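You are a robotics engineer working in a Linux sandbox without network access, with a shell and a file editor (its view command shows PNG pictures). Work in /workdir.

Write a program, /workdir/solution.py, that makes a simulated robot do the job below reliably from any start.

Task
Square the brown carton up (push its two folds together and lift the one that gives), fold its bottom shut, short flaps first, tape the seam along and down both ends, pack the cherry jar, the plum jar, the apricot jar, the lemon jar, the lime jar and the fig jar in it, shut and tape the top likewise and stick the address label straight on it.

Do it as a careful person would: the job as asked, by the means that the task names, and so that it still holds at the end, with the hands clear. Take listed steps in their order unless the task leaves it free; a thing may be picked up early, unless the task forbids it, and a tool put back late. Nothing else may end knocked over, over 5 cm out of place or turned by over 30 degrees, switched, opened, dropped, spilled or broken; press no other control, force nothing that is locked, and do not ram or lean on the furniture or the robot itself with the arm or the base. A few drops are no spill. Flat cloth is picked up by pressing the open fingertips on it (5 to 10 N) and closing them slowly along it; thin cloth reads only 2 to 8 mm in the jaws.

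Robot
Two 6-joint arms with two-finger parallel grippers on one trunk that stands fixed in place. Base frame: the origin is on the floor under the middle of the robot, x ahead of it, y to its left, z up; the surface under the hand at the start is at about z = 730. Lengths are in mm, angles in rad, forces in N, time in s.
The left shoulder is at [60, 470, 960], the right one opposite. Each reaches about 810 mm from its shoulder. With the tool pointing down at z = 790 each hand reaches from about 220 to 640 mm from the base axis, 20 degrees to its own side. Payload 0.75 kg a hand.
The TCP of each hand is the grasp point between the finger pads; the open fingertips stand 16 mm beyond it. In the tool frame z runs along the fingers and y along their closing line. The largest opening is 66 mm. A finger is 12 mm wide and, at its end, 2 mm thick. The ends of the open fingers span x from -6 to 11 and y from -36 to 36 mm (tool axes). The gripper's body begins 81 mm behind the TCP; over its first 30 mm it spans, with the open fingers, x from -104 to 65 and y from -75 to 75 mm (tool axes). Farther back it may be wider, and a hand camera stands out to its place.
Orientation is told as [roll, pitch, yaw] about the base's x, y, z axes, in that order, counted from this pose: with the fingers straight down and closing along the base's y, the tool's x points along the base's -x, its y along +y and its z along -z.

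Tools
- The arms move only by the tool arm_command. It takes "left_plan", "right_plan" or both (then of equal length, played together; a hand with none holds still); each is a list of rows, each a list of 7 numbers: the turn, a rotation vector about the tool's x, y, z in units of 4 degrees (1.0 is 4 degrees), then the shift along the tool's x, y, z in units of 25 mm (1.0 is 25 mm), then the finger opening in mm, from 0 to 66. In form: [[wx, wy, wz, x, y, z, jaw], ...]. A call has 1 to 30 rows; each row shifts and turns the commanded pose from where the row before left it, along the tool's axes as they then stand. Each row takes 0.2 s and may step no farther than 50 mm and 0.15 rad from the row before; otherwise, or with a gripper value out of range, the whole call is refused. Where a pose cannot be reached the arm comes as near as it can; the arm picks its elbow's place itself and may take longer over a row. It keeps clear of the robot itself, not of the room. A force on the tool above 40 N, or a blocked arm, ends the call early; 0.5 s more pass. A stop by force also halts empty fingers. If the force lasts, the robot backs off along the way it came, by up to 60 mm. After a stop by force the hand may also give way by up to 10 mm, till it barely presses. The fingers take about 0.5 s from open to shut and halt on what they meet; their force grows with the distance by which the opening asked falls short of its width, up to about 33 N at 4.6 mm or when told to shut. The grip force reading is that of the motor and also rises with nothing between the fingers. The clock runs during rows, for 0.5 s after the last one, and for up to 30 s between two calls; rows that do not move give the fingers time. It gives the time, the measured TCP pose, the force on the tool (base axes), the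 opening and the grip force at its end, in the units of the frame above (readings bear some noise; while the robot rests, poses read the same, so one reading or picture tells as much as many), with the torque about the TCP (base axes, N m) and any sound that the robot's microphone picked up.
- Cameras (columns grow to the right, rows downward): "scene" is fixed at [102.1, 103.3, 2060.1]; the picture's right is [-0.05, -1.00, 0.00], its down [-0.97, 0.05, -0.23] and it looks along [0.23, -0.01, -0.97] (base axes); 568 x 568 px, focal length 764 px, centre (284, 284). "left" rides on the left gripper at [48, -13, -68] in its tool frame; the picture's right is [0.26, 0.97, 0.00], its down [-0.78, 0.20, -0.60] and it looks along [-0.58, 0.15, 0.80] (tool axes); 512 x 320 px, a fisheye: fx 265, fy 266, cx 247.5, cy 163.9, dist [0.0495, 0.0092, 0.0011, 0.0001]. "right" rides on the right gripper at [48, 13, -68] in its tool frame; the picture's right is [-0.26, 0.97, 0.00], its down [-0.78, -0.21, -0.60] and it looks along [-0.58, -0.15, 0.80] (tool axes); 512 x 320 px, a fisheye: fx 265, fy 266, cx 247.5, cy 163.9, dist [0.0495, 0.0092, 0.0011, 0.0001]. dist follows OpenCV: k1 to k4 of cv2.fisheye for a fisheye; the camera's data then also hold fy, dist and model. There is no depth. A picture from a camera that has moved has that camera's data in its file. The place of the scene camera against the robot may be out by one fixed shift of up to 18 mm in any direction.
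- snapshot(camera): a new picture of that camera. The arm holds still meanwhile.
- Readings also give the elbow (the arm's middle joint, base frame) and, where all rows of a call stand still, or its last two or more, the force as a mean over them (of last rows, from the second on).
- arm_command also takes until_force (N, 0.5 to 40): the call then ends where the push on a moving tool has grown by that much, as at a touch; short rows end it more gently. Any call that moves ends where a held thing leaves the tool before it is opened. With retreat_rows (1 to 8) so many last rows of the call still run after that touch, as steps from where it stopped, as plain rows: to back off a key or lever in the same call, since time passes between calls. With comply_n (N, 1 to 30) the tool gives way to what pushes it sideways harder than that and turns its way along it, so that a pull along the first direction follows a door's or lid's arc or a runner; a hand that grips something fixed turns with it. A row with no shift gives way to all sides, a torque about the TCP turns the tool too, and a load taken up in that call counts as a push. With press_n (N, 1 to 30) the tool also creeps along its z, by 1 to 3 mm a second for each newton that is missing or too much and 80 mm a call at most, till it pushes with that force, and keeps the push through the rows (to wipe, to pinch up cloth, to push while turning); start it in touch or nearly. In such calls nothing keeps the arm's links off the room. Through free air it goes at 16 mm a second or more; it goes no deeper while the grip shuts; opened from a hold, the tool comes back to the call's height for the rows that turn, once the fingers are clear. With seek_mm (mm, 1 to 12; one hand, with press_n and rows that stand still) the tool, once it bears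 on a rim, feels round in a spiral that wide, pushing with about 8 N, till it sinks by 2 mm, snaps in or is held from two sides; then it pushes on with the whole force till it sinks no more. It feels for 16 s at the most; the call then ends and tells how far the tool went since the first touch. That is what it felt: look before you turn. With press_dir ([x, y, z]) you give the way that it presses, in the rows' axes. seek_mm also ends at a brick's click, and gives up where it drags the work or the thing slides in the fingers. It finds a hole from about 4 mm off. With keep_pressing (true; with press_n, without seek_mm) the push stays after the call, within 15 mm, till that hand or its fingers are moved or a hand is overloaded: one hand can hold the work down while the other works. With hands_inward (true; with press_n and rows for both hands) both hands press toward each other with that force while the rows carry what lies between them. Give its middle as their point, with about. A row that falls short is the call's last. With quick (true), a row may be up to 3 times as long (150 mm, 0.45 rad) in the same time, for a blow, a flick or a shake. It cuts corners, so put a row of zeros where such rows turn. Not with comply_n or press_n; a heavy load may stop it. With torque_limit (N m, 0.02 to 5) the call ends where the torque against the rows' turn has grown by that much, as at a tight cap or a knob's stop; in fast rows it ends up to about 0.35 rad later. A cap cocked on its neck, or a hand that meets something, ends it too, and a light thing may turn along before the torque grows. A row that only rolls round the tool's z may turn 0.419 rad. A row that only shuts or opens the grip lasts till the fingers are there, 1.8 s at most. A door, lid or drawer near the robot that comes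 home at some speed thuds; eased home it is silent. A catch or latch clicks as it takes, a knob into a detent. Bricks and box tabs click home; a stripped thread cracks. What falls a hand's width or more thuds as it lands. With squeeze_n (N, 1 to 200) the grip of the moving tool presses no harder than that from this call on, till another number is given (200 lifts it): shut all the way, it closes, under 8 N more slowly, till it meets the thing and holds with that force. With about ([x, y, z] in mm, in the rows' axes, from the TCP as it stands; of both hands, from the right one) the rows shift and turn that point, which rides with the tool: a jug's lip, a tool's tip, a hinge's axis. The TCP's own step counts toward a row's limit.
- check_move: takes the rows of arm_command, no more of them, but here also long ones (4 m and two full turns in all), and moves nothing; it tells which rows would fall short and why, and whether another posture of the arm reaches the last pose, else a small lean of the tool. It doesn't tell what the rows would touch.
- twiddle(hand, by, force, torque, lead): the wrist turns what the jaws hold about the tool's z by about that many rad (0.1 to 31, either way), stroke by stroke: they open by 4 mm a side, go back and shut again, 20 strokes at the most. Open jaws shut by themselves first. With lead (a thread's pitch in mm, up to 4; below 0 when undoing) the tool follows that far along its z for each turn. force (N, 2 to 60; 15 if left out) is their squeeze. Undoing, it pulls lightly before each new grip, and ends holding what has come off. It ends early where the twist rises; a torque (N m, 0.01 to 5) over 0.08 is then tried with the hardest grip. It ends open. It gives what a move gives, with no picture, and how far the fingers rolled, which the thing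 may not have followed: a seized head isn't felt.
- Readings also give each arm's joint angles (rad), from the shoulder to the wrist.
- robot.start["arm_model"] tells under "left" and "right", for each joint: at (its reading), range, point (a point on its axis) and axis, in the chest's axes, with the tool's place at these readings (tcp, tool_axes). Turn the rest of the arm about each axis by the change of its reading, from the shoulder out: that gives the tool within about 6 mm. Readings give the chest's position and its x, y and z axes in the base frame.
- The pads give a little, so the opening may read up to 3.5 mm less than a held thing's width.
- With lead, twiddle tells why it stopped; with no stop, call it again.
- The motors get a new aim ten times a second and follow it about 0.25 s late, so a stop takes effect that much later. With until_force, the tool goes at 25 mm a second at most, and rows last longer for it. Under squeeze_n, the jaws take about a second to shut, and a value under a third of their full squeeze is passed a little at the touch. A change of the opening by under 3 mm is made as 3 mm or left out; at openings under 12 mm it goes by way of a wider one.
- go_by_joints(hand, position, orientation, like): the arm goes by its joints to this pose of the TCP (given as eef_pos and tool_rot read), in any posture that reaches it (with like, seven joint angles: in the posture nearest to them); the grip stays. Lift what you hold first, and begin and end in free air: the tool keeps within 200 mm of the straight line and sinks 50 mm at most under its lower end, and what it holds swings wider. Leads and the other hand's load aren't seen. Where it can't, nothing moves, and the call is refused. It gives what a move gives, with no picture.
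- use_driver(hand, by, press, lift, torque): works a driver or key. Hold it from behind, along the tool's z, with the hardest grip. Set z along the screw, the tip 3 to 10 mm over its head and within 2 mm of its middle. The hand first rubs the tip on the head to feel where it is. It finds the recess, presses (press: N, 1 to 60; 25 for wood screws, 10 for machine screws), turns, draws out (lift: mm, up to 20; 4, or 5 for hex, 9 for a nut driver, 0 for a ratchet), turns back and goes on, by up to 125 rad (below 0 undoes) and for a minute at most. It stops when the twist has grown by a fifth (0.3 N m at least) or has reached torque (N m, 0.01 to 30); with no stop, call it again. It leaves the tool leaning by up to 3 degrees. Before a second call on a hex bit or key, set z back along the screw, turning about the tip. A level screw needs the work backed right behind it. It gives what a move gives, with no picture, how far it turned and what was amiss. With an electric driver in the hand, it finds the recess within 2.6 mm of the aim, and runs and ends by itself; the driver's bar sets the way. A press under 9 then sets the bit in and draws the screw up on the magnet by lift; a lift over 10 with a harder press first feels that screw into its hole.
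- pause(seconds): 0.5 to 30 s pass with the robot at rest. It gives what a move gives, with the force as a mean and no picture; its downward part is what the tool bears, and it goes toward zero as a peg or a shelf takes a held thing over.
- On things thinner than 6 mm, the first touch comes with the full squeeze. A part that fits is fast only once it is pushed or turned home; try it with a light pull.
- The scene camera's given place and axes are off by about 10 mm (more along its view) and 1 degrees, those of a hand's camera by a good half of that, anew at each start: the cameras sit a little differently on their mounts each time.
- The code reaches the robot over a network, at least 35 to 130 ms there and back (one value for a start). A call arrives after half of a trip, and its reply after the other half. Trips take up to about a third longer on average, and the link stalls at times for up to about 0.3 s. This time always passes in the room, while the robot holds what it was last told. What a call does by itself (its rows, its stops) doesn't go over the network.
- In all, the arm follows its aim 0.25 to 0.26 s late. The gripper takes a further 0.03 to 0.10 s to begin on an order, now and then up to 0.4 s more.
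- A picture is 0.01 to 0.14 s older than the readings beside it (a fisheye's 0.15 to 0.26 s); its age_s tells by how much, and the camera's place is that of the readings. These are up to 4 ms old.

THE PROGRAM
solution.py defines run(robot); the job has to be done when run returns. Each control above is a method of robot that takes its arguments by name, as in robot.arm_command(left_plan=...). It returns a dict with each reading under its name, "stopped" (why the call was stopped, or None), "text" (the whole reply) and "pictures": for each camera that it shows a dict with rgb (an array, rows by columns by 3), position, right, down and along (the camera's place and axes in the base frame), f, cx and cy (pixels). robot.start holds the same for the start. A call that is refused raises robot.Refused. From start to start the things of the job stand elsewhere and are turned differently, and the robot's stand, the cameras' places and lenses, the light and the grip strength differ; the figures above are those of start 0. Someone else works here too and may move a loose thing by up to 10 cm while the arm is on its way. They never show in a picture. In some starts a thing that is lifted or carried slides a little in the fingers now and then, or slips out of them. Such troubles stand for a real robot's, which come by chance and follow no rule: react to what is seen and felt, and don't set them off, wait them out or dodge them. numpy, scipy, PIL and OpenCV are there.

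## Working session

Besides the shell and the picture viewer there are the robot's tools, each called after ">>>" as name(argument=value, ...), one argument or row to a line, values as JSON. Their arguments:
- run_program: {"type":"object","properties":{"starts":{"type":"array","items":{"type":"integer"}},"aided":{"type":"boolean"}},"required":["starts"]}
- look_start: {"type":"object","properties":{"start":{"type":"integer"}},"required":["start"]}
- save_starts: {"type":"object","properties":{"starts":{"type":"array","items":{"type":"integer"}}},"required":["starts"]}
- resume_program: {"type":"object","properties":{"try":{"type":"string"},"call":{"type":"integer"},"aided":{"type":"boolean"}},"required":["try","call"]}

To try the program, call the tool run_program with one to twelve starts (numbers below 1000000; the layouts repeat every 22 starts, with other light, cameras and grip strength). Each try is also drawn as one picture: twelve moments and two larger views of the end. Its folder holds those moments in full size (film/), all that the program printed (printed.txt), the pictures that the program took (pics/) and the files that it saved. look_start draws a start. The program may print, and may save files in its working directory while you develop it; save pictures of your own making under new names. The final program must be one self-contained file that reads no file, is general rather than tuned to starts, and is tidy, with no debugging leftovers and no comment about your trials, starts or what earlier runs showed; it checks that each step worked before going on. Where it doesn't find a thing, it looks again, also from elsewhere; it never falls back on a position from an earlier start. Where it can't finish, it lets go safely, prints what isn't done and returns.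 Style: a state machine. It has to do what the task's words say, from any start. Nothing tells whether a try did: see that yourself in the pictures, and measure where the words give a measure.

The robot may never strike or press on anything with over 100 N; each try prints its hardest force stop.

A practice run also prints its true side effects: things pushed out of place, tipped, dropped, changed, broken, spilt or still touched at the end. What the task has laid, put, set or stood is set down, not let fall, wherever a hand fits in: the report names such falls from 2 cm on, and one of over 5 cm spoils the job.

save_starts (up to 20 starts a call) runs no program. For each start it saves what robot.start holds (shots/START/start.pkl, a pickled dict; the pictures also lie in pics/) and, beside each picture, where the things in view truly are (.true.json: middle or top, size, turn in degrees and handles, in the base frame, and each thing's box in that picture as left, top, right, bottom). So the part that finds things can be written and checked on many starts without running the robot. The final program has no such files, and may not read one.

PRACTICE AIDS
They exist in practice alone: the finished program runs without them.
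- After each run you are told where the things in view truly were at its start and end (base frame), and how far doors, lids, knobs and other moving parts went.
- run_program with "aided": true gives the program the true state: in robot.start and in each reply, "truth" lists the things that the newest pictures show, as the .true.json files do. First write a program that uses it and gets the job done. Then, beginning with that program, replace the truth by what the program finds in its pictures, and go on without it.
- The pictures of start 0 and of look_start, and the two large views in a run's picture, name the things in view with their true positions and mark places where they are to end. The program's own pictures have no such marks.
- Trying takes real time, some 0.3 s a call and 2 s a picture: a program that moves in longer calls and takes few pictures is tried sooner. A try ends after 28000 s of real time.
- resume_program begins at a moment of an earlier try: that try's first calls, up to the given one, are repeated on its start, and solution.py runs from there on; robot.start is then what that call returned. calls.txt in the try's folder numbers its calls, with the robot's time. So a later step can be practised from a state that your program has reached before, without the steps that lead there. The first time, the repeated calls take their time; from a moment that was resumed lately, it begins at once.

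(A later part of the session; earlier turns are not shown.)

```bash
cd /workdir; cat src/a_core.py src/d_carton.py src/e_gun.py
```

```text
"""Set up a flat carton, tape its bottom, pack six jars, tape its top and label it.

Lengths are in mm and in the base frame; poses are 4 x 4 matrices.
"""
import math

import cv2
import numpy as np
from scipy.optimize import least_squares

# ---------------------------------------------------------------- geometry

TABLE = 730.0
X, Y, Z = np.eye(3)
DOWN = np.diag([-1.0, 1.0, -1.0])
SIDE = {'left': 1.0, 'right': -1.0}


def vec(*values):
    return np.array(values, float)


def unit(v):
    return np.asarray(v, float) / np.linalg.norm(v)


def cross(a, b):
    return vec(a[1] * b[2] - a[2] * b[1], a[2] * b[0] - a[0] * b[2], a[0] * b[1] - a[1] * b[0])


def sin(deg):
    return math.sin(math.radians(deg))


def cos(deg):
    return math.cos(math.radians(deg))


def wrap(deg, period=360.0):
    return (deg + period / 2) % period - period / 2


def heading(v):
    return math.degrees(math.atan2(v[1], v[0]))


def level(deg):
    return vec(cos(deg), sin(deg), 0)


def spin(w):
    """The rotation matrix of a rotation vector."""
    return cv2.Rodrigues(np.array(w, float))[0]


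def turn(axis, deg):
    return spin(unit(axis) * math.radians(deg))


def rotvec(R):
    w = vec(R[2, 1] - R[1, 2], R[0, 2] - R[2, 0], R[1, 0] - R[0, 1]) / 2
    s, c = np.linalg.norm(w), (np.trace(R) - 1) / 2
    if s < 1e-6:
        return w if c > 0 else cv2.Rodrigues(np.array(R))[0].ravel()
    return w * math.atan2(s, c) / s


def pose(p, R=np.eye(3)):
    T = np.eye(4)
    T[:3, :3], T[:3, 3] = R, p
    return T


def inv(T):
    return pose(-T[:3, :3].T @ T[:3, 3], T[:3, :3].T)


def apply(T, p):
    return np.asarray(p, float) @ T[:3, :3].T + T[:3, 3]


def shifted(T, d):
    return pose(T[:3, 3] + d, T[:3, :3])


def backed(T, mm):
    """The tool pose drawn back along its fingers."""
    return shifted(T, -mm * T[:3, 2])


def about(p, axis, deg):
    R = turn(axis, deg)
    return pose(np.asarray(p) - R @ p, R)


def aim(z, y):
    """Tool axes with the fingers along z, closing as nearly as may be along y."""
    z = unit(z)
    y = unit(np.asarray(y, float) - z * np.dot(y, z))
    return np.column_stack([cross(y, z), y, z])


def leaning(d, deg):
    """The direction that leans from straight down toward the level direction d."""
    return unit(d) * sin(deg) - Z * cos(deg)


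def tip(p, R):
    """The tool pose that has its fingertips at p."""
    return pose(np.asarray(p, float) - 16 * R[:, 2], R)


def blend(A, B, t):
    return pose(A[:3, 3] + t * (B[:3, 3] - A[:3, 3]), A[:3, :3] @ spin(t * rotvec(A[:3, :3].T @ B[:3, :3])))


def apart(A, B):
    """Distance and angle (degrees) between two poses."""
    return np.linalg.norm(A[:3, 3] - B[:3, 3]), math.degrees(np.linalg.norm(rotvec(A[:3, :3].T @ B[:3, :3])))


def steps(A, B, mm, deg):
    distance, angle = apart(A, B)
    return max(1, math.ceil(max(distance / mm, angle / deg) - 1e-6))


def between(A, B, n):
    return [blend(A, B, (i + 1) / n) for i in range(n)]


class Trouble(Exception):
    """A step did not work out."""


# ---------------------------------------------------------------- kinematics

RANGE = np.array([[-3.054, 3.054], [-1.815, 1.221], [0.035, 3.106], [-3.054, 3.054], [-1.832, 2.199], [-3.054, 3.054]])
UPPER_ARM, FOREARM, HAND, ELBOW_BEND = 305.94, 300.0, 200.0, 0.1974
PLAY = np.radians([0.22, 1.05, 0.52, 0.17, 0.26, 0.24])  # friction lets a joint trail its aim by this much
SAG = np.radians([0, 0.3, 0.1, 0, 0, 0])
STIFFNESS = vec(200, 185, 400, 65, 250, 30)  # N m / rad


def shoulder(side):
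    return vec(60, 470 * SIDE[side], 960)


def roll_z(a):
    c, s = math.cos(a), math.sin(a)
    return np.array([[c, -s, 0], [s, c, 0], [0, 0, 1]])


def pitch_y(a):
    c, s = math.cos(a), math.sin(a)
    return np.array([[c, 0, s], [0, 1, 0], [-s, 0, c]])


def chain(side, q):
    """The tool pose, and a point and the direction of each joint's axis."""
    s, base = -SIDE[side], shoulder(side)
    waist = roll_z(s * q[0])
    elbow = base + waist @ pitch_y(q[1] + ELBOW_BEND)[:, 2] * UPPER_ARM
    fore = waist @ pitch_y(q[1] + q[2]) @ roll_z(s * q[3])
    wrist = elbow + fore[:, 2] * FOREARM
    R = fore @ pitch_y(q[4]) @ roll_z(s * q[5])
    axes = [s * Z, waist[:, 1], waist[:, 1], s * fore[:, 2], fore[:, 1], s * R[:, 2]]
    return pose(wrist + R[:, 2] * HAND, R), np.array([base, base, elbow, wrist, wrist, wrist]), np.array(axes)


def forward(side, q):
    return chain(side, q)[0]


def jacobian(side, q):
    """How the TCP shifts (m) and turns with each joint."""
    T, points, axes = chain(side, q)
    return np.vstack([np.cross(axes, T[:3, 3] - points).T / 1000, axes.T])


def postures(side, T):
    """The two sets of joint angles that give the pose; none if it is too far."""
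    s = -SIDE[side]
    w = T[:3, 3] - HAND * T[:3, 2] - shoulder(side)
    d = np.linalg.norm(w)
    if not 20 < d < UPPER_ARM + FOREARM - 0.01:
        return []
    waist = math.atan2(w[1], w[0])
    lift = math.atan2(math.hypot(w[0], w[1]), w[2]) - math.acos((UPPER_ARM ** 2 + d ** 2 - FOREARM ** 2) / (2 * UPPER_ARM * d))
    bend = math.pi - math.acos((UPPER_ARM ** 2 + FOREARM ** 2 - d ** 2) / (2 * UPPER_ARM * FOREARM))
    M = (roll_z(waist) @ pitch_y(lift + bend)).T @ T[:3, :3]
    return [vec(s * waist, lift - ELBOW_BEND, bend + ELBOW_BEND, s * math.atan2(k * M[1, 2], k * M[0, 2]),
                k * math.acos(min(1, max(-1, M[2, 2]))), s * math.atan2(k * M[2, 1], -k * M[2, 0])) for k in (1, -1)]


def nearest_posture(side, T, q):
    options = postures(side, T)
    for option in options:
        option[[3, 5]] += 2 * math.pi * np.round((q - option)[[3, 5]] / (2 * math.pi))
    return min(options, key=lambda option: np.abs(option - q).sum(), default=None)


def margin(side, q):
    """Room (rad) to the joints' ends and, in like measure, before the left elbow swings out to the room's wall."""
    if q is None:
        return -1.0
    outward = -math.sin(q[0]) * math.sin(q[1] + ELBOW_BEND) * UPPER_ARM if side == 'left' and q[0] > 0 else 0
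    return min(np.min(q - RANGE[:, 0]), np.min(RANGE[:, 1] - q), (60 - outward) / 100)


# ---------------------------------------------------------------- pictures

def _mount(position, right, down):
    z = unit(cross(right, down))
    return pose(position, aim(z, down))


MOUNT = {'left': _mount([47.6, -12.6, -67.3], [0.26, 0.97, 0], [-0.78, 0.2, -0.6]),
         'right': _mount([47.6, 12.6, -68.9], [-0.26, 0.97, 0], [-0.78, -0.21, -0.6])}


def viewpoint(side, target, direction, distance, right):
    """The tool pose from which the hand's camera looks at the target."""
    z = unit(direction)
    return pose(np.asarray(target) - distance * z, aim(z, cross(z, right))) @ inv(MOUNT[side])


class Picture:
    def __init__(self, camera, data):
        self.camera, self.rgb = camera, np.ascontiguousarray(data['rgb'], np.uint8)
        self.fisheye = data.get('model') == 'fisheye'
        self.T = self.told = pose(data['position'], aim(data['along'], data['down']))
        self.focal, self.centre = vec(data['f'], data.get('fy', data['f'])), vec(data['cx'], data['cy'])
        self.dist = np.asarray(data.get('dist', [0] * 4), float)

    def bend(self, angle):
        k, a2 = self.dist, angle * angle
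        return angle * (1 + a2 * (k[0] + a2 * (k[1] + a2 * (k[2] + a2 * k[3]))))

    def project(self, points, T=None):
        T = self.T if T is None else T
        p = (np.asarray(points, float) - T[:3, 3]) @ T[:3, :3]
        if not self.fisheye:
            return self.centre + self.focal * p[..., :2] / np.maximum(p[..., 2:], 1.0)
        r = np.maximum(np.hypot(p[..., 0], p[..., 1]), 1e-9)
        return self.centre + self.focal * p[..., :2] * (self.bend(np.arctan2(r, p[..., 2])) / r)[..., None]

    def ray(self, pixels):
        m = (np.asarray(pixels, float) - self.centre) / self.focal
        depth = np.ones(m.shape[:-1])
        if self.fisheye:
            r = np.maximum(np.hypot(m[..., 0], m[..., 1]), 1e-9)
            angle = r
            for _ in range(8):
                angle = angle * r / self.bend(angle)
            m, depth = m * (np.sin(angle) / r)[..., None], np.cos(angle)
        d = np.concatenate([m, depth[..., None]], -1)
        return d / np.linalg.norm(d, axis=-1, keepdims=True) @ self.T[:3, :3].T

    def on_level(self, pixels, z):
        d, origin = self.ray(pixels), self.T[:3, 3]
        return origin + d * ((z - origin[2]) / d[..., 2])[..., None]

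    def shows(self, pixels, border=2):
        return np.all((pixels >= border) & (pixels <= np.array(self.rgb.shape[1::-1]) - 1 - border), axis=-1)

    def sample(self, pixels, image=None):
        """The picture's values at a two-dimensional array of pixel places."""
        pixels = pixels.astype(np.float32)
        return cv2.remap(self.rgb if image is None else image, pixels[..., 0], pixels[..., 1], cv2.INTER_LINEAR,
                         borderMode=cv2.BORDER_REPLICATE)


# ---------------------------------------------------------------- the arms

class Arm:
    """What is known of one arm. Its angles are the true ones: the readings plus an offset."""

    def __init__(self, side, reading):
        self.side, self.offset, self.mount = side, np.zeros(6), np.eye(4)
        self.jaw, self.push = reading[side + '_finger_gap'], np.zeros(3)
        self.read(reading)
        self.restart()

    def read(self, reading):
        roll, pitch, yaw = reading[self.side + '_tool_rot']
        self.told = pose(reading[self.side + '_eef_pos'], roll_z(yaw) @ pitch_y(pitch) @ spin(X * roll) @ DOWN)
        self.angles = np.delete(reading[self.side + '_joint angles'], 2)
        self.gap, self.force = reading[self.side + '_finger_gap'], vec(*reading[self.side + '_force'])

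    def restart(self):
        """Take the present pose as the commanded one."""
        self.sent, self.goal = self.told, self.q
        self.way, self.trim, self.push = np.zeros(6), np.zeros(6), np.zeros(3)

    @property
    def q(self):
        return self.angles + self.offset

    @property
    def at(self):
        return self.corrected(self.told, self.angles)

    @property
    def aimed(self):
        return forward(self.side, self.goal)

    def corrected(self, told, angles):
        return told @ inv(forward(self.side, angles)) @ forward(self.side, angles + self.offset)

    def note_way(self, change):
        self.way = np.clip(self.way + change / np.maximum(0.004, PLAY / 4), -1, 1)

    def command_for(self, q, push):
        """The pose to send so that the joints come to q and the TCP bears on something with the force push."""
        self.note_way(q - self.goal)
        self.goal = q
        strain = jacobian(self.side, q)[:3].T @ push / STIFFNESS
        return forward(self.side, q - self.offset + self.trim + PLAY * self.way - SAG + strain)


class Rig:
    """Moves the two arms to true poses, and takes pictures with true camera places."""

    def __init__(self, robot):
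        self.robot, self.reading = robot, robot.start
        self.arms = {side: Arm(side, robot.start) for side in SIDE}
        self.scene_shift = np.eye(4)
        self.heard, self.still = set(), True

    def __getitem__(self, side):
        return self.arms[side]

    def call(self, name, **arguments):
        try:
            self.reading = getattr(self.robot, name)(**arguments)
        except self.robot.Refused as refusal:
            raise Trouble(f'{name} was refused: {refusal}') from refusal
        self.still = name == 'pause' or self.still and name == 'snapshot'
        if 'left_eef_pos' in self.reading:
            for arm in self.arms.values():
                arm.read(self.reading)
        self.heard |= {sound for sound in ('rip', 'snap', 'thud') for line in self.reading['text'].split('\n')
                       if line.startswith('heard') and sound in line}
        return self.reading

    def picture(self, camera):
        if not self.still and camera != 'scene':
            self.call('pause', seconds=0.5)
        picture = Picture(camera, self.call('snapshot', camera=camera)['pictures'][camera])
        picture.angles = None if camera == 'scene' else self[camera].angles
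        picture.hand = None if camera == 'scene' else self[camera].told
        self.place(picture)
        return picture

    def place(self, picture):
        if picture.camera == 'scene':
            picture.T = picture.told @ self.scene_shift
        else:
            arm = self[picture.camera]
            picture.T = forward(arm.side, picture.angles + arm.offset) @ MOUNT[arm.side] @ arm.mount

    def move(self, mm=40.0, deg=7.0, jaw=None, push=None, hold=0, **paths):
        """Take one hand or both in straight lines through poses, at mm and deg a row at the most."""
        paths = {side: [path] if isinstance(path, np.ndarray) else list(path) for side, path in paths.items()}
        legs = max(map(len, paths.values()))
        poses = {side: [self[side].aimed] for side in paths}
        for leg in range(legs):
            ends = {side: path[min(leg, len(path) - 1)] for side, path in paths.items()}
            n = max(steps(poses[side][-1], ends[side], mm, deg) for side in paths)
            for side in paths:
                poses[side] += between(poses[side][-1], ends[side], n)
        tracks = {}
        for side in paths:
            tracks[side] = [self[side].goal]
            for T in poses[side][1:]:
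                q = nearest_posture(side, T, tracks[side][-1])
                if q is None or margin(side, q - self[side].offset) < 0.02:
                    raise Trouble(f'the {side} hand cannot reach {np.round(T[:3, 3])}')
                tracks[side].append(q)
        self.play({side: track[1:] for side, track in tracks.items()}, jaw, push, hold)

    def play(self, tracks, jaw=None, push=None, hold=0):
        """Send equally long lists of postures; the push changes evenly on the way."""
        poses = {side: [self[side].sent] for side in tracks}
        pushes = {side: (self[side].push, self.pick(push, side, self[side].push)) for side in tracks}
        count = len(next(iter(tracks.values())))
        for i in range(count):
            ends = {side: self[side].command_for(tracks[side][i], old + (new - old) * (i + 1) / count)
                    for side, (old, new) in pushes.items()}
            n = max(steps(poses[side][-1], ends[side], 49, 8.5) for side in tracks)
            for side in tracks:
                poses[side] += between(poses[side][-1], ends[side], n)
        rows = {}
        for side, P in poses.items():
            arm = self[side]
            arm.sent, arm.push, arm.jaw = P[-1], pushes[side][1], self.pick(jaw, side, arm.jaw)
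            shifts = [inv(A) @ B for A, B in zip(P, P[1:])] + [np.eye(4)] * hold
            rows[side] = [[*(np.degrees(rotvec(D[:3, :3])) / 4).tolist(), *(D[:3, 3] / 25).tolist(), float(arm.jaw)] for D in shifts]
        for first in range(0, len(next(iter(rows.values()))), 30):
            reply = self.call('arm_command', **{side + '_plan': plan[first:first + 30] for side, plan in rows.items()})
            if reply['stopped'] or 'short by' in reply['text']:
                for side in tracks:
                    self[side].restart()
                raise Trouble(f"a move was cut short: {reply['stopped'] or 'out of reach'}")

    @staticmethod
    def pick(value, side, default):
        value = value.get(side) if isinstance(value, dict) else value
        return default if value is None else value

    def grip(self, side, jaw, hold=0):
        self.play({side: [self[side].goal]}, jaw, None, hold)

    def settle(self, *sides, within=1.5):
        """In free air, trim the commands till the hands are where they are meant to be."""
        for _ in range(3):
            off = [side for side in sides if apart(self[side].at, self[side].aimed)[0] > within]
            if not off:
                return
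            for side in off:
                arm = self[side]
                error = arm.goal - arm.q
                error = np.linalg.lstsq(jacobian(side, arm.q), jacobian(side, arm.q) @ error, rcond=0.01)[0]
                error[np.abs(error) < 0.0015] = 0
                arm.trim = arm.trim + error
                arm.way = np.where(error == 0, arm.way, np.sign(error))
            self.play({side: [self[side].goal] for side in off})

    def touch_down(self, *sides, reach=18):
        """Creep on downward till each hand feels something. Gives how far below its present aim each one met it."""
        free, met = {side: self[side].force[2] for side in sides}, {}
        for depth in np.arange(2.5, reach, 2.5):
            self.move(**{side: shifted(self[side].aimed, -2.5 * Z) for side in sides if side not in met}, hold=1)
            for side in sides:
                rise = self[side].force[2] - free[side]
                if rise > 5 and side not in met:
                    met[side] = depth - min(rise / 3.3, 5)
            if len(met) == len(sides):
                return [met[side] for side in sides]
        raise Trouble('nothing was felt under the hand')

    def go_by_joints(self, side, q):
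        arm = self[side]
        T = forward(side, q - arm.offset)
        R = T[:3, :3] @ DOWN
        self.call('go_by_joints', hand=side, position=T[:3, 3].tolist(), like=np.insert(q - arm.offset, 2, 0).tolist(),
                  orientation=[math.atan2(R[2, 1], R[2, 2]), -math.asin(np.clip(R[2, 0], -1, 1)), math.atan2(R[1, 0], R[0, 0])])
        arm.restart()


# ---------------------------------------------------------------- the carton

LONG, SHORT, DEEP, FLAP, CARD = 210.0, 150.0, 112.0, 75.0, 3.0
SHORT_FLAPS, LONG_FLAPS = (0, 2), (1, 3)


class Lying:
    """The carton flat or on its side. Its frame is on the table under the lower long wall, x toward its top end."""

    def __init__(self, x, y, yaw, opening):
        self.values, self.opening = vec(x, y, yaw, opening), opening
        self.T = pose([x, y, TABLE], turn(Z, yaw))
        self.slope = vec(0, -cos(opening), sin(opening)) * SHORT
        self.middle = self.T @ pose(self.slope / 2)

    def block(self):
        return Block(self.middle, [DEEP / 2 + FLAP, (LONG + abs(self.slope[1])) / 2, self.slope[2] / 2 + 8])


class Standing:
    """The carton on one end. Its frame is in the middle of the upper rim, x along the long walls.

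    The upper flaps are numbered from +x round to the left; their angles count inward from upright.
    """

    def __init__(self, x, y, yaw, skew, *flaps, rim):
        self.values, self.yaw, self.skew, self.flaps, self.rim = vec(x, y, yaw, skew, *flaps), yaw, skew, vec(*flaps), rim
        self.T = pose([x, y, rim], turn(Z, yaw))
        self.u, self.v, self.middle = self.T[:3, :3].T[0], self.T[:3, :3].T[1], self.T[:3, 3]

    def flap(self, i, angle=None):
        """A flap's frame: in the middle of its hinge, y out of its outer face and z toward its edge."""
        sign = 1 if i < 2 else -1
        if i in SHORT_FLAPS:
            place, outward = vec(sign * 106, 0, -4), sign * level(self.skew)
        else:
            place, outward = sign * 76 * level(90 + self.skew), sign * Y
        return self.T @ pose(place, aim(Z, outward) @ turn(X, self.flaps[i] if angle is None else angle))

    def folded(self, angles):
        return Standing(*self.values[:4], *[angles.get(i, a) for i, a in enumerate(self.flaps)], rim=self.rim)

    def block(self):
        out = FLAP * np.sin(np.radians(np.clip(-self.flaps, 0, 90)))
        top = self.rim + FLAP * max(map(cos, self.flaps))
        return Block(shifted(self.T, ((top + TABLE) / 2 - self.rim) * Z),
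                     [108 + out[::2].max(), 78 + out[1::2].max(), (top - TABLE) / 2])


# ---------------------------------------------------------------- the tape gun
# Its frame is in the roller's middle: x away from the handle, y to the side of the roll, z along the roller.

GUN_GRASP = pose([-182, 32, -4], turn(X, 180))
GUN_BALLS = np.array([[0, 0, 0, 28], [-20, 25, 0, 28], [-106, 58, 0, 58], [-200, 32, 0, 20], [-280, 32, 0, 20]], float)


def gun_load(grip):
    return np.column_stack([apply(grip, GUN_BALLS[:, :3]), GUN_BALLS[:, 3]])
```

```bash
cd /workdir; cat src/f_job.py
```

```text
# ---------------------------------------------------------------- the job

SURVEY = {'left': [(0.3, 0.7, 0.8, 0.1, 1.8, -1.3), (0.6, 0.9, 0.6, 1.0, 1.6, 0.7), (0.8, 0.1, 2.1, 1.5, 0.5, 0.0),
                   (1.1, 0.3, 1.7, -0.2, 0.6, -0.9), (1.4, 0.8, 0.8, -0.6, 1.6, 0.2)],
          'right': [(1.5, 0.8, 0.9, -1.1, 1.7, -1.4), (1.3, 0.5, 1.4, -0.6, 1.8, 0.1), (1.0, -0.1, 2.3, -1.0, 0.5, -0.7),
                    (0.6, 0.0, 2.0, 1.1, 0.5, 0.0), (0.4, 0.5, 1.2, 0.2, 1.6, -1.2)]}
FLAT_PLACE = pose([392, 195, TABLE], turn(Z, -12))  # where both arms can square the carton
FOLD_PLACE = (350, 115, 46)  # x, y and yaw at which both arms can fold the flaps of the standing carton
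TAPE_PLACE = (345, 60, 27)
PACK_PLACE = (325, 38, 46)
TOP_TAPE_PLACE = (378, 0, 33)
FLAT_HALF = vec(DEEP / 2 + FLAP, (LONG + SHORT) / 2, 0)
NO_PUSH = np.zeros(3)


def in_the_way(p, flat):
    """Whether a jar at p stands where the carton or the hands will have to be, with the flat carton's middle at flat."""
    for t in (0, 0.3, 0.6, 1):
        a, b, _ = apply(inv(blend(flat, FLAT_PLACE, t)), p)
        if abs(a) < 152 and abs(b) < 201 or abs(a) < 50 and abs(b) < 275:
            return True
    return math.hypot(p[0] - 335, p[1] - 50) < 168


JAR_IN_HAND = vec(2, 0, 4)


def jar_hold(lid, yaw, lean):
    """The pose in which a hand holds a jar by its top, leaning toward the heading yaw."""
    R = aim(leaning(level(yaw), lean), level(yaw + 90))
    return pose(lid - 9 * Z - R @ JAR_IN_HAND, R)


class Job:
    def __init__(self, robot):
        self.rig, self.jars, self.carton = Traveller(robot), {}, None

    def survey(self):
        rig = self.rig
        for side in SIDE:
            rig.go_by_joints(side, PARK)
        pictures = [rig.picture('scene')]
        for left, right in zip(SURVEY['left'], SURVEY['right']):
            rig.travel(66, left=vec(*left), right=vec(*right))
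            pictures += [rig.picture(side) for side in SIDE]
        rig.park()
        self.jars = calibrate(rig, pictures)
        for arm in rig.arms.values():
            arm.goal = arm.goal + arm.offset
        self.look()
        return 'make_room'

    # ------------------------------------------------------------ handling jars

    def find_jar(self, name, side):
        """Where a jar is now, as the hand's camera sees it or, failing that, the scene camera."""
        for camera in (side, 'scene'):
            if camera == 'scene':
                self.rig.park()
            picture = self.rig.picture(camera)
            lid = trace_lid(picture, self.jars[name])
            if lid and lid_name(lid[1]) == name:
                return lid[0]
            found = [p for other, p in find_lids(picture) if other == name]
            if found:
                return min(found, key=lambda p: np.linalg.norm(p - self.jars[name]))
        raise Trouble(f'the {name} jar is not to be seen')

    def free_spots(self):
        return bare_spots(self.scene)

    def clear_of_jars(self, T, name):
        """Whether the open hand at T keeps off all jars but the named one."""
        points, radii = apply(T, HAND_BALLS[:, :3]), HAND_BALLS[:, 3]
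        for other, p in self.jars.items():
            beside, above = np.linalg.norm((points - p)[:, :2], axis=1) - JAR_RADIUS, points[:, 2] - p[2]
            if other != name and np.min(np.hypot(np.maximum(beside, 0), np.maximum(above, 0)) - radii) < 5:
                return False
        return True

    def jar_paths(self, name, lid, lean):
        """The ways down to a jar's place with the hand leaning so."""
        holds = [jar_hold(lid, yaw, lean) for yaw in range(0, 360, 15)]
        return [[shifted(backed(T, 35), 50 * Z), backed(T, 35), T] for T in holds if self.clear_of_jars(T, name)]

    def take_jar(self, name, side, lean):
        rig = self.rig
        rig.park(other(side))
        for _ in range(3):
            path, = rig.begin(66, **{side: self.jar_paths(name, self.jars[name], lean)})
            shift = self.find_jar(name, side) - self.jars[name]
            self.jars[name] = self.jars[name] + shift
            if np.linalg.norm(shift) < 12:
                break
        path = [shifted(T, shift) for T in path]
        rig.move(**{side: path[1:]}, mm=16, hold=1)
        self.note('at jar')
        rig.grip(side, 0, hold=2)
        rig.loads[side] = [[0, 0, 17, 30]]
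        rig.move(**{side: shifted(path[-1], 85 * Z)}, mm=20)
        self.note('lifted')
        if rig[side].gap < 38:
            raise Trouble(f'the {name} jar is not in the hand')

    def set_jar(self, side, path, jaw):
        rig = self.rig
        rig.move(**{side: path[1:]}, mm=14, hold=1)
        self.note('jar down')
        held = rig[side].gap > 38
        rig.grip(side, jaw, hold=1)
        rig.loads[side] = ()
        rig.move(**{side: path[-2::-1]}, mm=22)
        if not held:
            raise Trouble('the jar has slipped out of the hand')

    def holds_for(self, name):
        """The hands and leans with which a jar can be taken."""
        return [(side, lean) for lean in (12, 28, 42) for side in ('right', 'left')
                if self.rig.can(side, self.jar_paths(name, self.jars[name], lean))]

    def make_room(self):
        """Stand the jars that are in the way to one side."""
        flat = self.carton.middle
        spots = [p for p in self.free_spots() if not in_the_way(p, flat)]
        for name in sorted((name for name, p in self.jars.items() if in_the_way(p, flat)), key=lambda name: self.jars[name][1]):
            holds = self.holds_for(name)
            for spot in sorted(spots, key=lambda p: np.linalg.norm(p - self.jars[name])):
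                if any(np.linalg.norm(spot - p) < 70 for other, p in self.jars.items() if other != name):
                    continue
                for side, lean in holds:
                    paths = self.jar_paths(name, spot, lean)
                    if self.rig.can(side, paths):
                        self.take_jar(name, side, lean)
                        self.set_jar(side, *self.rig.begin(**{side: paths}), jaw=62)
                        self.jars[name] = spot
                        return 'make_room'
        self.look()
        return 'slide'

    # ------------------------------------------------------------ setting the carton up

    def slide(self):
        """If the flat carton lies far off, push it nearer with two fingertips astride a corner."""
        rig, flat = self.rig, self.carton.middle
        way = (FLAT_PLACE - flat)[:3, 3] * (1, 1, 0)
        if np.linalg.norm(way) < (110 if way[0] > 0 else 90):
            return 'square'
        corner = max((vec(a, b, 0) for a in (-1, 1) for b in (-1, 1)), key=lambda c: -way @ flat[:3, :3] @ (c * FLAT_HALF))
        inward = -unit(flat[:3, :3] @ corner)
        touch = apply(flat, corner * FLAT_HALF) * (1, 1, 0) + TABLE * Z + 28 * inward
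        side = 'left' if touch[1] > 0 else 'right'
        start = tip(touch, aim(-Z, cross(Z, inward)))
        path = [shifted(start, 55 * Z - 22 * inward), shifted(start, -22 * inward), start, shifted(start, 0.8 * way)]
        path, = rig.begin(66, **{side: either_roll(path)})
        rig.move(**{side: shifted(path[1], 6 * Z)}, mm=15, hold=1)
        depth, = rig.touch_down(side)
        rig.move(**{side: [shifted(T, (6 - depth) * Z) for T in path[2:]]}, mm=12)
        self.note('pushed')
        rig.move(**{side: shifted(path[-1], 55 * Z - 15 * inward)}, mm=20)
        self.expect(Lying(*(self.carton.values + (*(0.8 * way[:2]), 0, 0))))
        self.look()
        return 'make_room'

    def square(self):
        """Push the folds together, follow the one that rises, and bend the walls well past square so that they stay."""
        rig, found, G = self.rig, self.carton.T, FLAT_PLACE @ pose(75 * Y)

        def hands(G, opening, slid, left_lean, right_lean, left_up, right_up, squeeze):
            wall, R = vec(0, -cos(opening), sin(opening)), blend(G, FLAT_PLACE, 0.6)[:3, :3]
            return (tip(apply(G, (105 - slid - squeeze) * Y + left_up * wall), R @ turn(X, -left_lean) @ DOWN),
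                    tip(apply(G, (squeeze - 105 - slid) * Y + right_up * wall), R @ turn(X, right_lean) @ DOWN))

        stages = [(found, 0, 0, 10, 35, 0, 150, -17), (found, 0, 0, 10, 35, 0, 150, 5), (blend(found, G, 0.5), 0, 0, 10, 35, 0, 150, 5),
                  (G, 0, 0, 10, 35, 0, 150, 7), (G, 12, 0, 10, 35, 0, 146, 9), (G, 20, 0, 10, 35, 0, 146, 9),
                  (G, 35, 20, 12, 35, 0, 146, 5), (G, 55, 70, 22, 40, 0, 142, 0), (G, 75, 115, 33, 45, 0, 138, 0),
                  (G, 82, 115, 50, 45, 40, 138, -2), (G, 100, 115, 65, 45, 55, 135, 0), (G, 120, 115, 70, 45, 60, 135, 0)]
        left, right = zip(*[hands(*stage) for stage in stages])
        rig.begin(0, left=[[shifted(left[0], 60 * Z), *left]], right=[[shifted(right[0], 60 * Z), *right]])
        rig.move(left=shifted(left[0], 6 * Z), right=shifted(right[0], 6 * Z), mm=15, hold=1)
        left, right = [[shifted(T, (5 - depth) * Z) for T in path] for path, depth in zip((left, right), rig.touch_down(*SIDE))]
        self.note('down')
        rig.move(left=left[1], right=right[1], mm=8, hold=1)
        self.note('squeezed')
        rig.move(left=left[2:4], right=right[2:4], mm=9, deg=3)
        self.note('carried')
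        rig.move(left=left[4:6], right=right[4:6], mm=8)
        self.note('20')
        rig.move(left=left[6:9], right=right[6:9], mm=9, deg=4)
        self.note('75')
        rig.move(left=left[9:], right=right[9:], mm=9, deg=4)
        self.note('120')
        across = G[:3, 1]
        rig.move(left=[shifted(left[-1], 22 * across + 10 * Z), shifted(left[-1], 90 * across + 110 * Z)], mm=25)
        rig.move(right=shifted(right[-1], 30 * across - 35 * Z), mm=8, hold=1)
        self.note('135')
        rig.move(right=[shifted(right[-1], b * across + z * Z) for b, z in ((20, -5), (-10, 30), (-50, 70), (-100, 110))], mm=14)
        self.expect(Lying(*apply(G, -115 * Y)[:2], heading(G[:3, 0]), 88))
        self.look()
        return 'stand'

    def stand(self):
        """Take the upper bottom flap and stand the carton on its top end."""
        rig, lying = self.rig, self.carton
        start, yaw = lying.middle[:3, 3], lying.values[2]

        def hand(t):
            a = 90 * t
            middle = start + (FOLD_PLACE - start) * t * t
            middle[2] = TABLE + 76 * cos(a) + 131 * sin(a) + 22 * min(1, 3 * t)
            tube = pose(middle, turn(Z, yaw + (FOLD_PLACE[2] - 90 - yaw) * t * t) @ turn(Y, a))
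            pitch = turn(Y, 19 - 17 * t)
            return tube @ pose([-113, lying.slope[1] / 2, 74.5], aim(pitch @ level(-8), pitch @ Z))

        path = [hand(t) for t in np.linspace(0, 1, 13)]
        path[0] = shifted(path[0], 3 * Z)
        rig.begin(45, left=[[backed(path[0], 45), *path]])
        rig.move(left=path[0], mm=15, hold=1)
        self.pinch('left')
        rig.move(left=path[1:], mm=18, deg=4)
        self.note('turned')
        rig.move(left=shifted(path[-1], -24 * Z), mm=8, hold=1)
        self.note('set')
        rig.grip('left', 45, hold=1)
        rig.move(left=shifted(path[-1], 30 * Z) @ pose(0 * Z, turn(X, -18)), mm=20)
        self.expect(Standing(*FOLD_PLACE, 0, 0, 0, 0, 0, rim=TABLE + FLAP + DEEP))
        self.look()
        return 'crease'

    def pinch(self, side):
        self.rig.grip(side, 0, hold=2)
        self.note('pinched')

    def expect(self, carton):
        self.carton = carton
        self.rig.blocks['carton'] = carton.block()

    # ------------------------------------------------------------ folding an end shut

    def crease(self):
        """Bend each short flap in between the long ones, where it keeps the carton square."""
        rig = self.rig
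        for i in SHORT_FLAPS:
            carton = self.carton
            if carton.flaps[i] > 12:
                continue
            path = [carton.flap(i, a) @ pose(60 * Z, DOWN) for a in np.linspace(carton.flaps[i], 48, 5)]
            path, = rig.begin(40, left=either_roll([backed(path[0], 55), *path]))
            rig.move(left=path[1], mm=20, hold=1)
            self.pinch('left')
            rig.move(left=path[2:] + [path[3]], mm=10, deg=4)
            rig.grip('left', 40, hold=1)
            rig.move(left=backed(path[3], 55), mm=25)
            self.expect(carton.folded({i: 23}))
            self.look()
        return 'fold_short'

    def fingertip(self, i, angle, lean, along=0.0):
        """The pose in which shut fingers bear on the outside of a flap that is at this angle."""
        inward = -self.carton.flap(i, 0)[:3, 1]
        return tip(apply(self.carton.flap(i, angle), [along, 0, 55]), aim(leaning(inward, lean), cross(Z, inward)))

    def fold_short(self):
        """Push both short flaps in at once, as far as they go, so that they stay nearly level."""
        rig, carton = self.rig, self.carton
        first = carton.flaps[::2].min() - 25
        sweep = [(a, 45) for a in np.linspace(first, 70, 6)] + [(90, 42), (120, 36), (140, 33), (155, 30)]
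        paths = {side: [self.fingertip(i, *stage) for stage in sweep] for side, i in zip(SIDE, SHORT_FLAPS)}
        rig.begin(0, **{side: [[shifted(path[0], 50 * Z), *path]] for side, path in paths.items()})
        rig.move(**{side: path[0] for side, path in paths.items()}, mm=20)
        rig.move(**{side: path[1:] for side, path in paths.items()}, mm=10, hold=1)
        self.note('folded')
        rig.move(**{side: [path[-3], path[-4], shifted(path[-4], 100 * Z)] for side, path in paths.items()}, mm=20)
        self.expect(carton.folded({0: 80, 2: 80}))
        self.look()
        return 'fold_long'

    def roll_flap(self, i, angle):
        """The right hand's pose as it holds a long flap by its near end."""
        end = 1 if i == 1 else -1
        return self.carton.flap(i, angle) @ pose([-88 * end, 0, 56], aim(leaning(end * X, 65), -end * Y))

    def fold_long(self):
        """Roll the first long flap in while the other hand keeps the far short flap out of its way."""
        rig, carton = self.rig, self.carton
        roll = [self.roll_flap(3, a) for a in np.linspace(carton.flaps[3], 55, 5)] + [self.roll_flap(3, 72)]
        hold = [self.fingertip(0, a, lean, -10) for a, lean in ((60, 40), (100, 35))]
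        rig.begin(40, right=[[backed(roll[0], 60), *roll]])
        rig.move(right=roll[0], mm=15, hold=1)
        self.pinch('right')
        rig.begin(0, left=[[shifted(hold[0], 70 * Z), *hold]])
        rig.move(left=hold, mm=15, hold=1)
        self.note('held')
        rig.move(right=roll[1:-1], mm=8, deg=3.5)
        self.note('55')
        rig.move(left=[shifted(hold[1], 25 * carton.u + 30 * Z), shifted(hold[1], 30 * carton.u + 30 * carton.v + 120 * Z)], mm=20)
        rig.park('left')
        rig.move(right=[roll[-1], self.roll_flap(3, 50)], mm=8, deg=4)
        self.expect(Standing(*self.tape_place(), carton.skew, 85, carton.flaps[1], 85, 40, rim=carton.rim))
        rig.move(right=[self.roll_flap(3, 50), self.roll_flap(3, 43)], mm=12, deg=3, hold=1)
        rig.grip('right', 25, hold=1)
        rig.move(right=backed(rig['right'].aimed, 60), mm=20)
        self.look()
        return 'fold_last'

    def tape_place(self):
        return TAPE_PLACE if self.carton.rim > 880 else TOP_TAPE_PLACE

    def fold_last(self):
        rig, carton = self.rig, self.carton
        roll = [self.roll_flap(1, a) for a in (*np.linspace(carton.flaps[1], 72, 6), 45)]
        roll, = rig.begin(40, right=either_roll([backed(roll[0], 60), *roll, backed(roll[-1], 60)]))
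        rig.move(right=roll[1], mm=15, hold=1)
        self.pinch('right')
        rig.move(right=roll[2:-1], mm=8, deg=4)
        rig.grip('right', 25, hold=1)
        rig.move(right=roll[-1], mm=20)
        self.expect(carton.folded({1: 40}))
        self.look()
        return 'fetch_gun'

    # ------------------------------------------------------------ taping

    def gun_path(self, gun):
        """From a view over the roll down to the handle; a little askew where the wrist would be at its end."""
        for askew in (0, 4, -4, 8, -8, 12, -12):
            grasp = gun @ GUN_GRASP @ pose(0 * Z, turn(Z, askew))
            path = [shifted(grasp, 100 * gun[:3, 0] + 150 * Z), shifted(grasp, 100 * Z), shifted(grasp, 45 * Z), grasp]
            if self.rig.can('left', [path], 0.06):
                return path
        raise Trouble('the tape gun is out of reach')

    def fetch_gun(self):
        rig = self.rig
        gun = self.find_gun()
        for _ in range(3):
            rig.begin(56, left=[self.gun_path(gun)])
            gun, last = self.find_gun(close=True), gun
            if apart(gun, last)[0] < 25:
                break
        path = self.gun_path(gun)
        grasp = path[-1]
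        rig.begin(left=[path[1:]])
        rig.move(left=path[2:], mm=16, hold=1)
        self.pinch('left')
        self.gun_home = grasp
        rig.move(left=shifted(grasp, 190 * Z), mm=15, hold=1)
        self.feel_gun()
        return 'hold_shut'

    def bar(self, u, v, height):
        """The pose in which the right fingers lie across the top of the carton."""
        return self.carton.T @ tip([u, v, 8 + height], aim(leaning(Y, 62), X))

    def hold_shut(self):
        rig = self.rig
        path = [self.bar(50, 38, 85), self.bar(50, 38, 55), self.bar(50, 24, 0)]
        rig.begin(30, right=[path])
        rig.move(right=path[1], mm=20)
        rig.move(right=path[2], mm=8, push=-10 * Z)
        rig.move(right=[path[2]] * 3, push=-22 * Z, hold=1)
        self.note('held')
        self.look(park=False)
        return 'tape'

    def roller(self, u, height, slant):
        """The left hand's pose when the gun's roller is over the seam and its handle rises by slant toward +x."""
        back = -vec(cos(slant), 0, sin(slant))
        return self.carton.T @ pose([u, 0, height], aim(Y, cross(Y, back))) @ inv(self.gun_grip)

    def tape(self):
        rig = self.rig
        up = [(-160, -52, 98), (-100, -52, 98), (-100, -8, 98), (-98, 0, 90), (-85, 0, 80), (-5, -2, 70)]
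        over = [(90, -2, 48), (108, -4, 40), (116, -14, 30), (104, -30, 26), (100, -55, 25), (100, -55, 55)]
        away = [(150, -45, 50), (150, 70, 50)]
        rig.begin(left=[[self.roller(-165, 40, 98)] + [self.roller(*stage) for stage in up + over + away]])
        self.feel_gun()
        rig.move(left=self.roller(*up[0]), mm=20, hold=1)
        self.note('before')
        for stage in up[1:]:
            rig.move(left=self.roller(*stage), mm=8, deg=3)
            self.note(str(stage))
        rig.move(right=self.bar(50, 24, 18), mm=10, push=NO_PUSH)
        rig.move(right=[self.bar(50, -50, 18), self.bar(0, -50, 18)], mm=20)
        rig.move(right=self.bar(0, -50, 0), mm=6, push=-22 * Z, hold=1)
        self.note('pinned')
        for stage in over:
            rig.move(left=self.roller(*stage), mm=8, deg=3)
            self.note(str(stage))
        rig.move(left=[self.roller(*stage) for stage in away], mm=15)
        rig.move(right=self.bar(0, -50, 70), mm=15, push=NO_PUSH)
        rig.park('right')
        self.look(park=False)
        return 'return_gun'

    def return_gun(self):
        rig, home = self.rig, self.gun_home
        rig.begin(left=[[shifted(home, 190 * Z), shifted(home, 150 * Z)]])
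        rig.move(left=shifted(home, 2 * Z), mm=12, hold=1)
        self.note('down')
        rig.grip('left', 56, hold=1)
        rig.loads['left'] = ()
        rig.move(left=shifted(home, 110 * Z), mm=25)
        self.look()
        return 'end'
```

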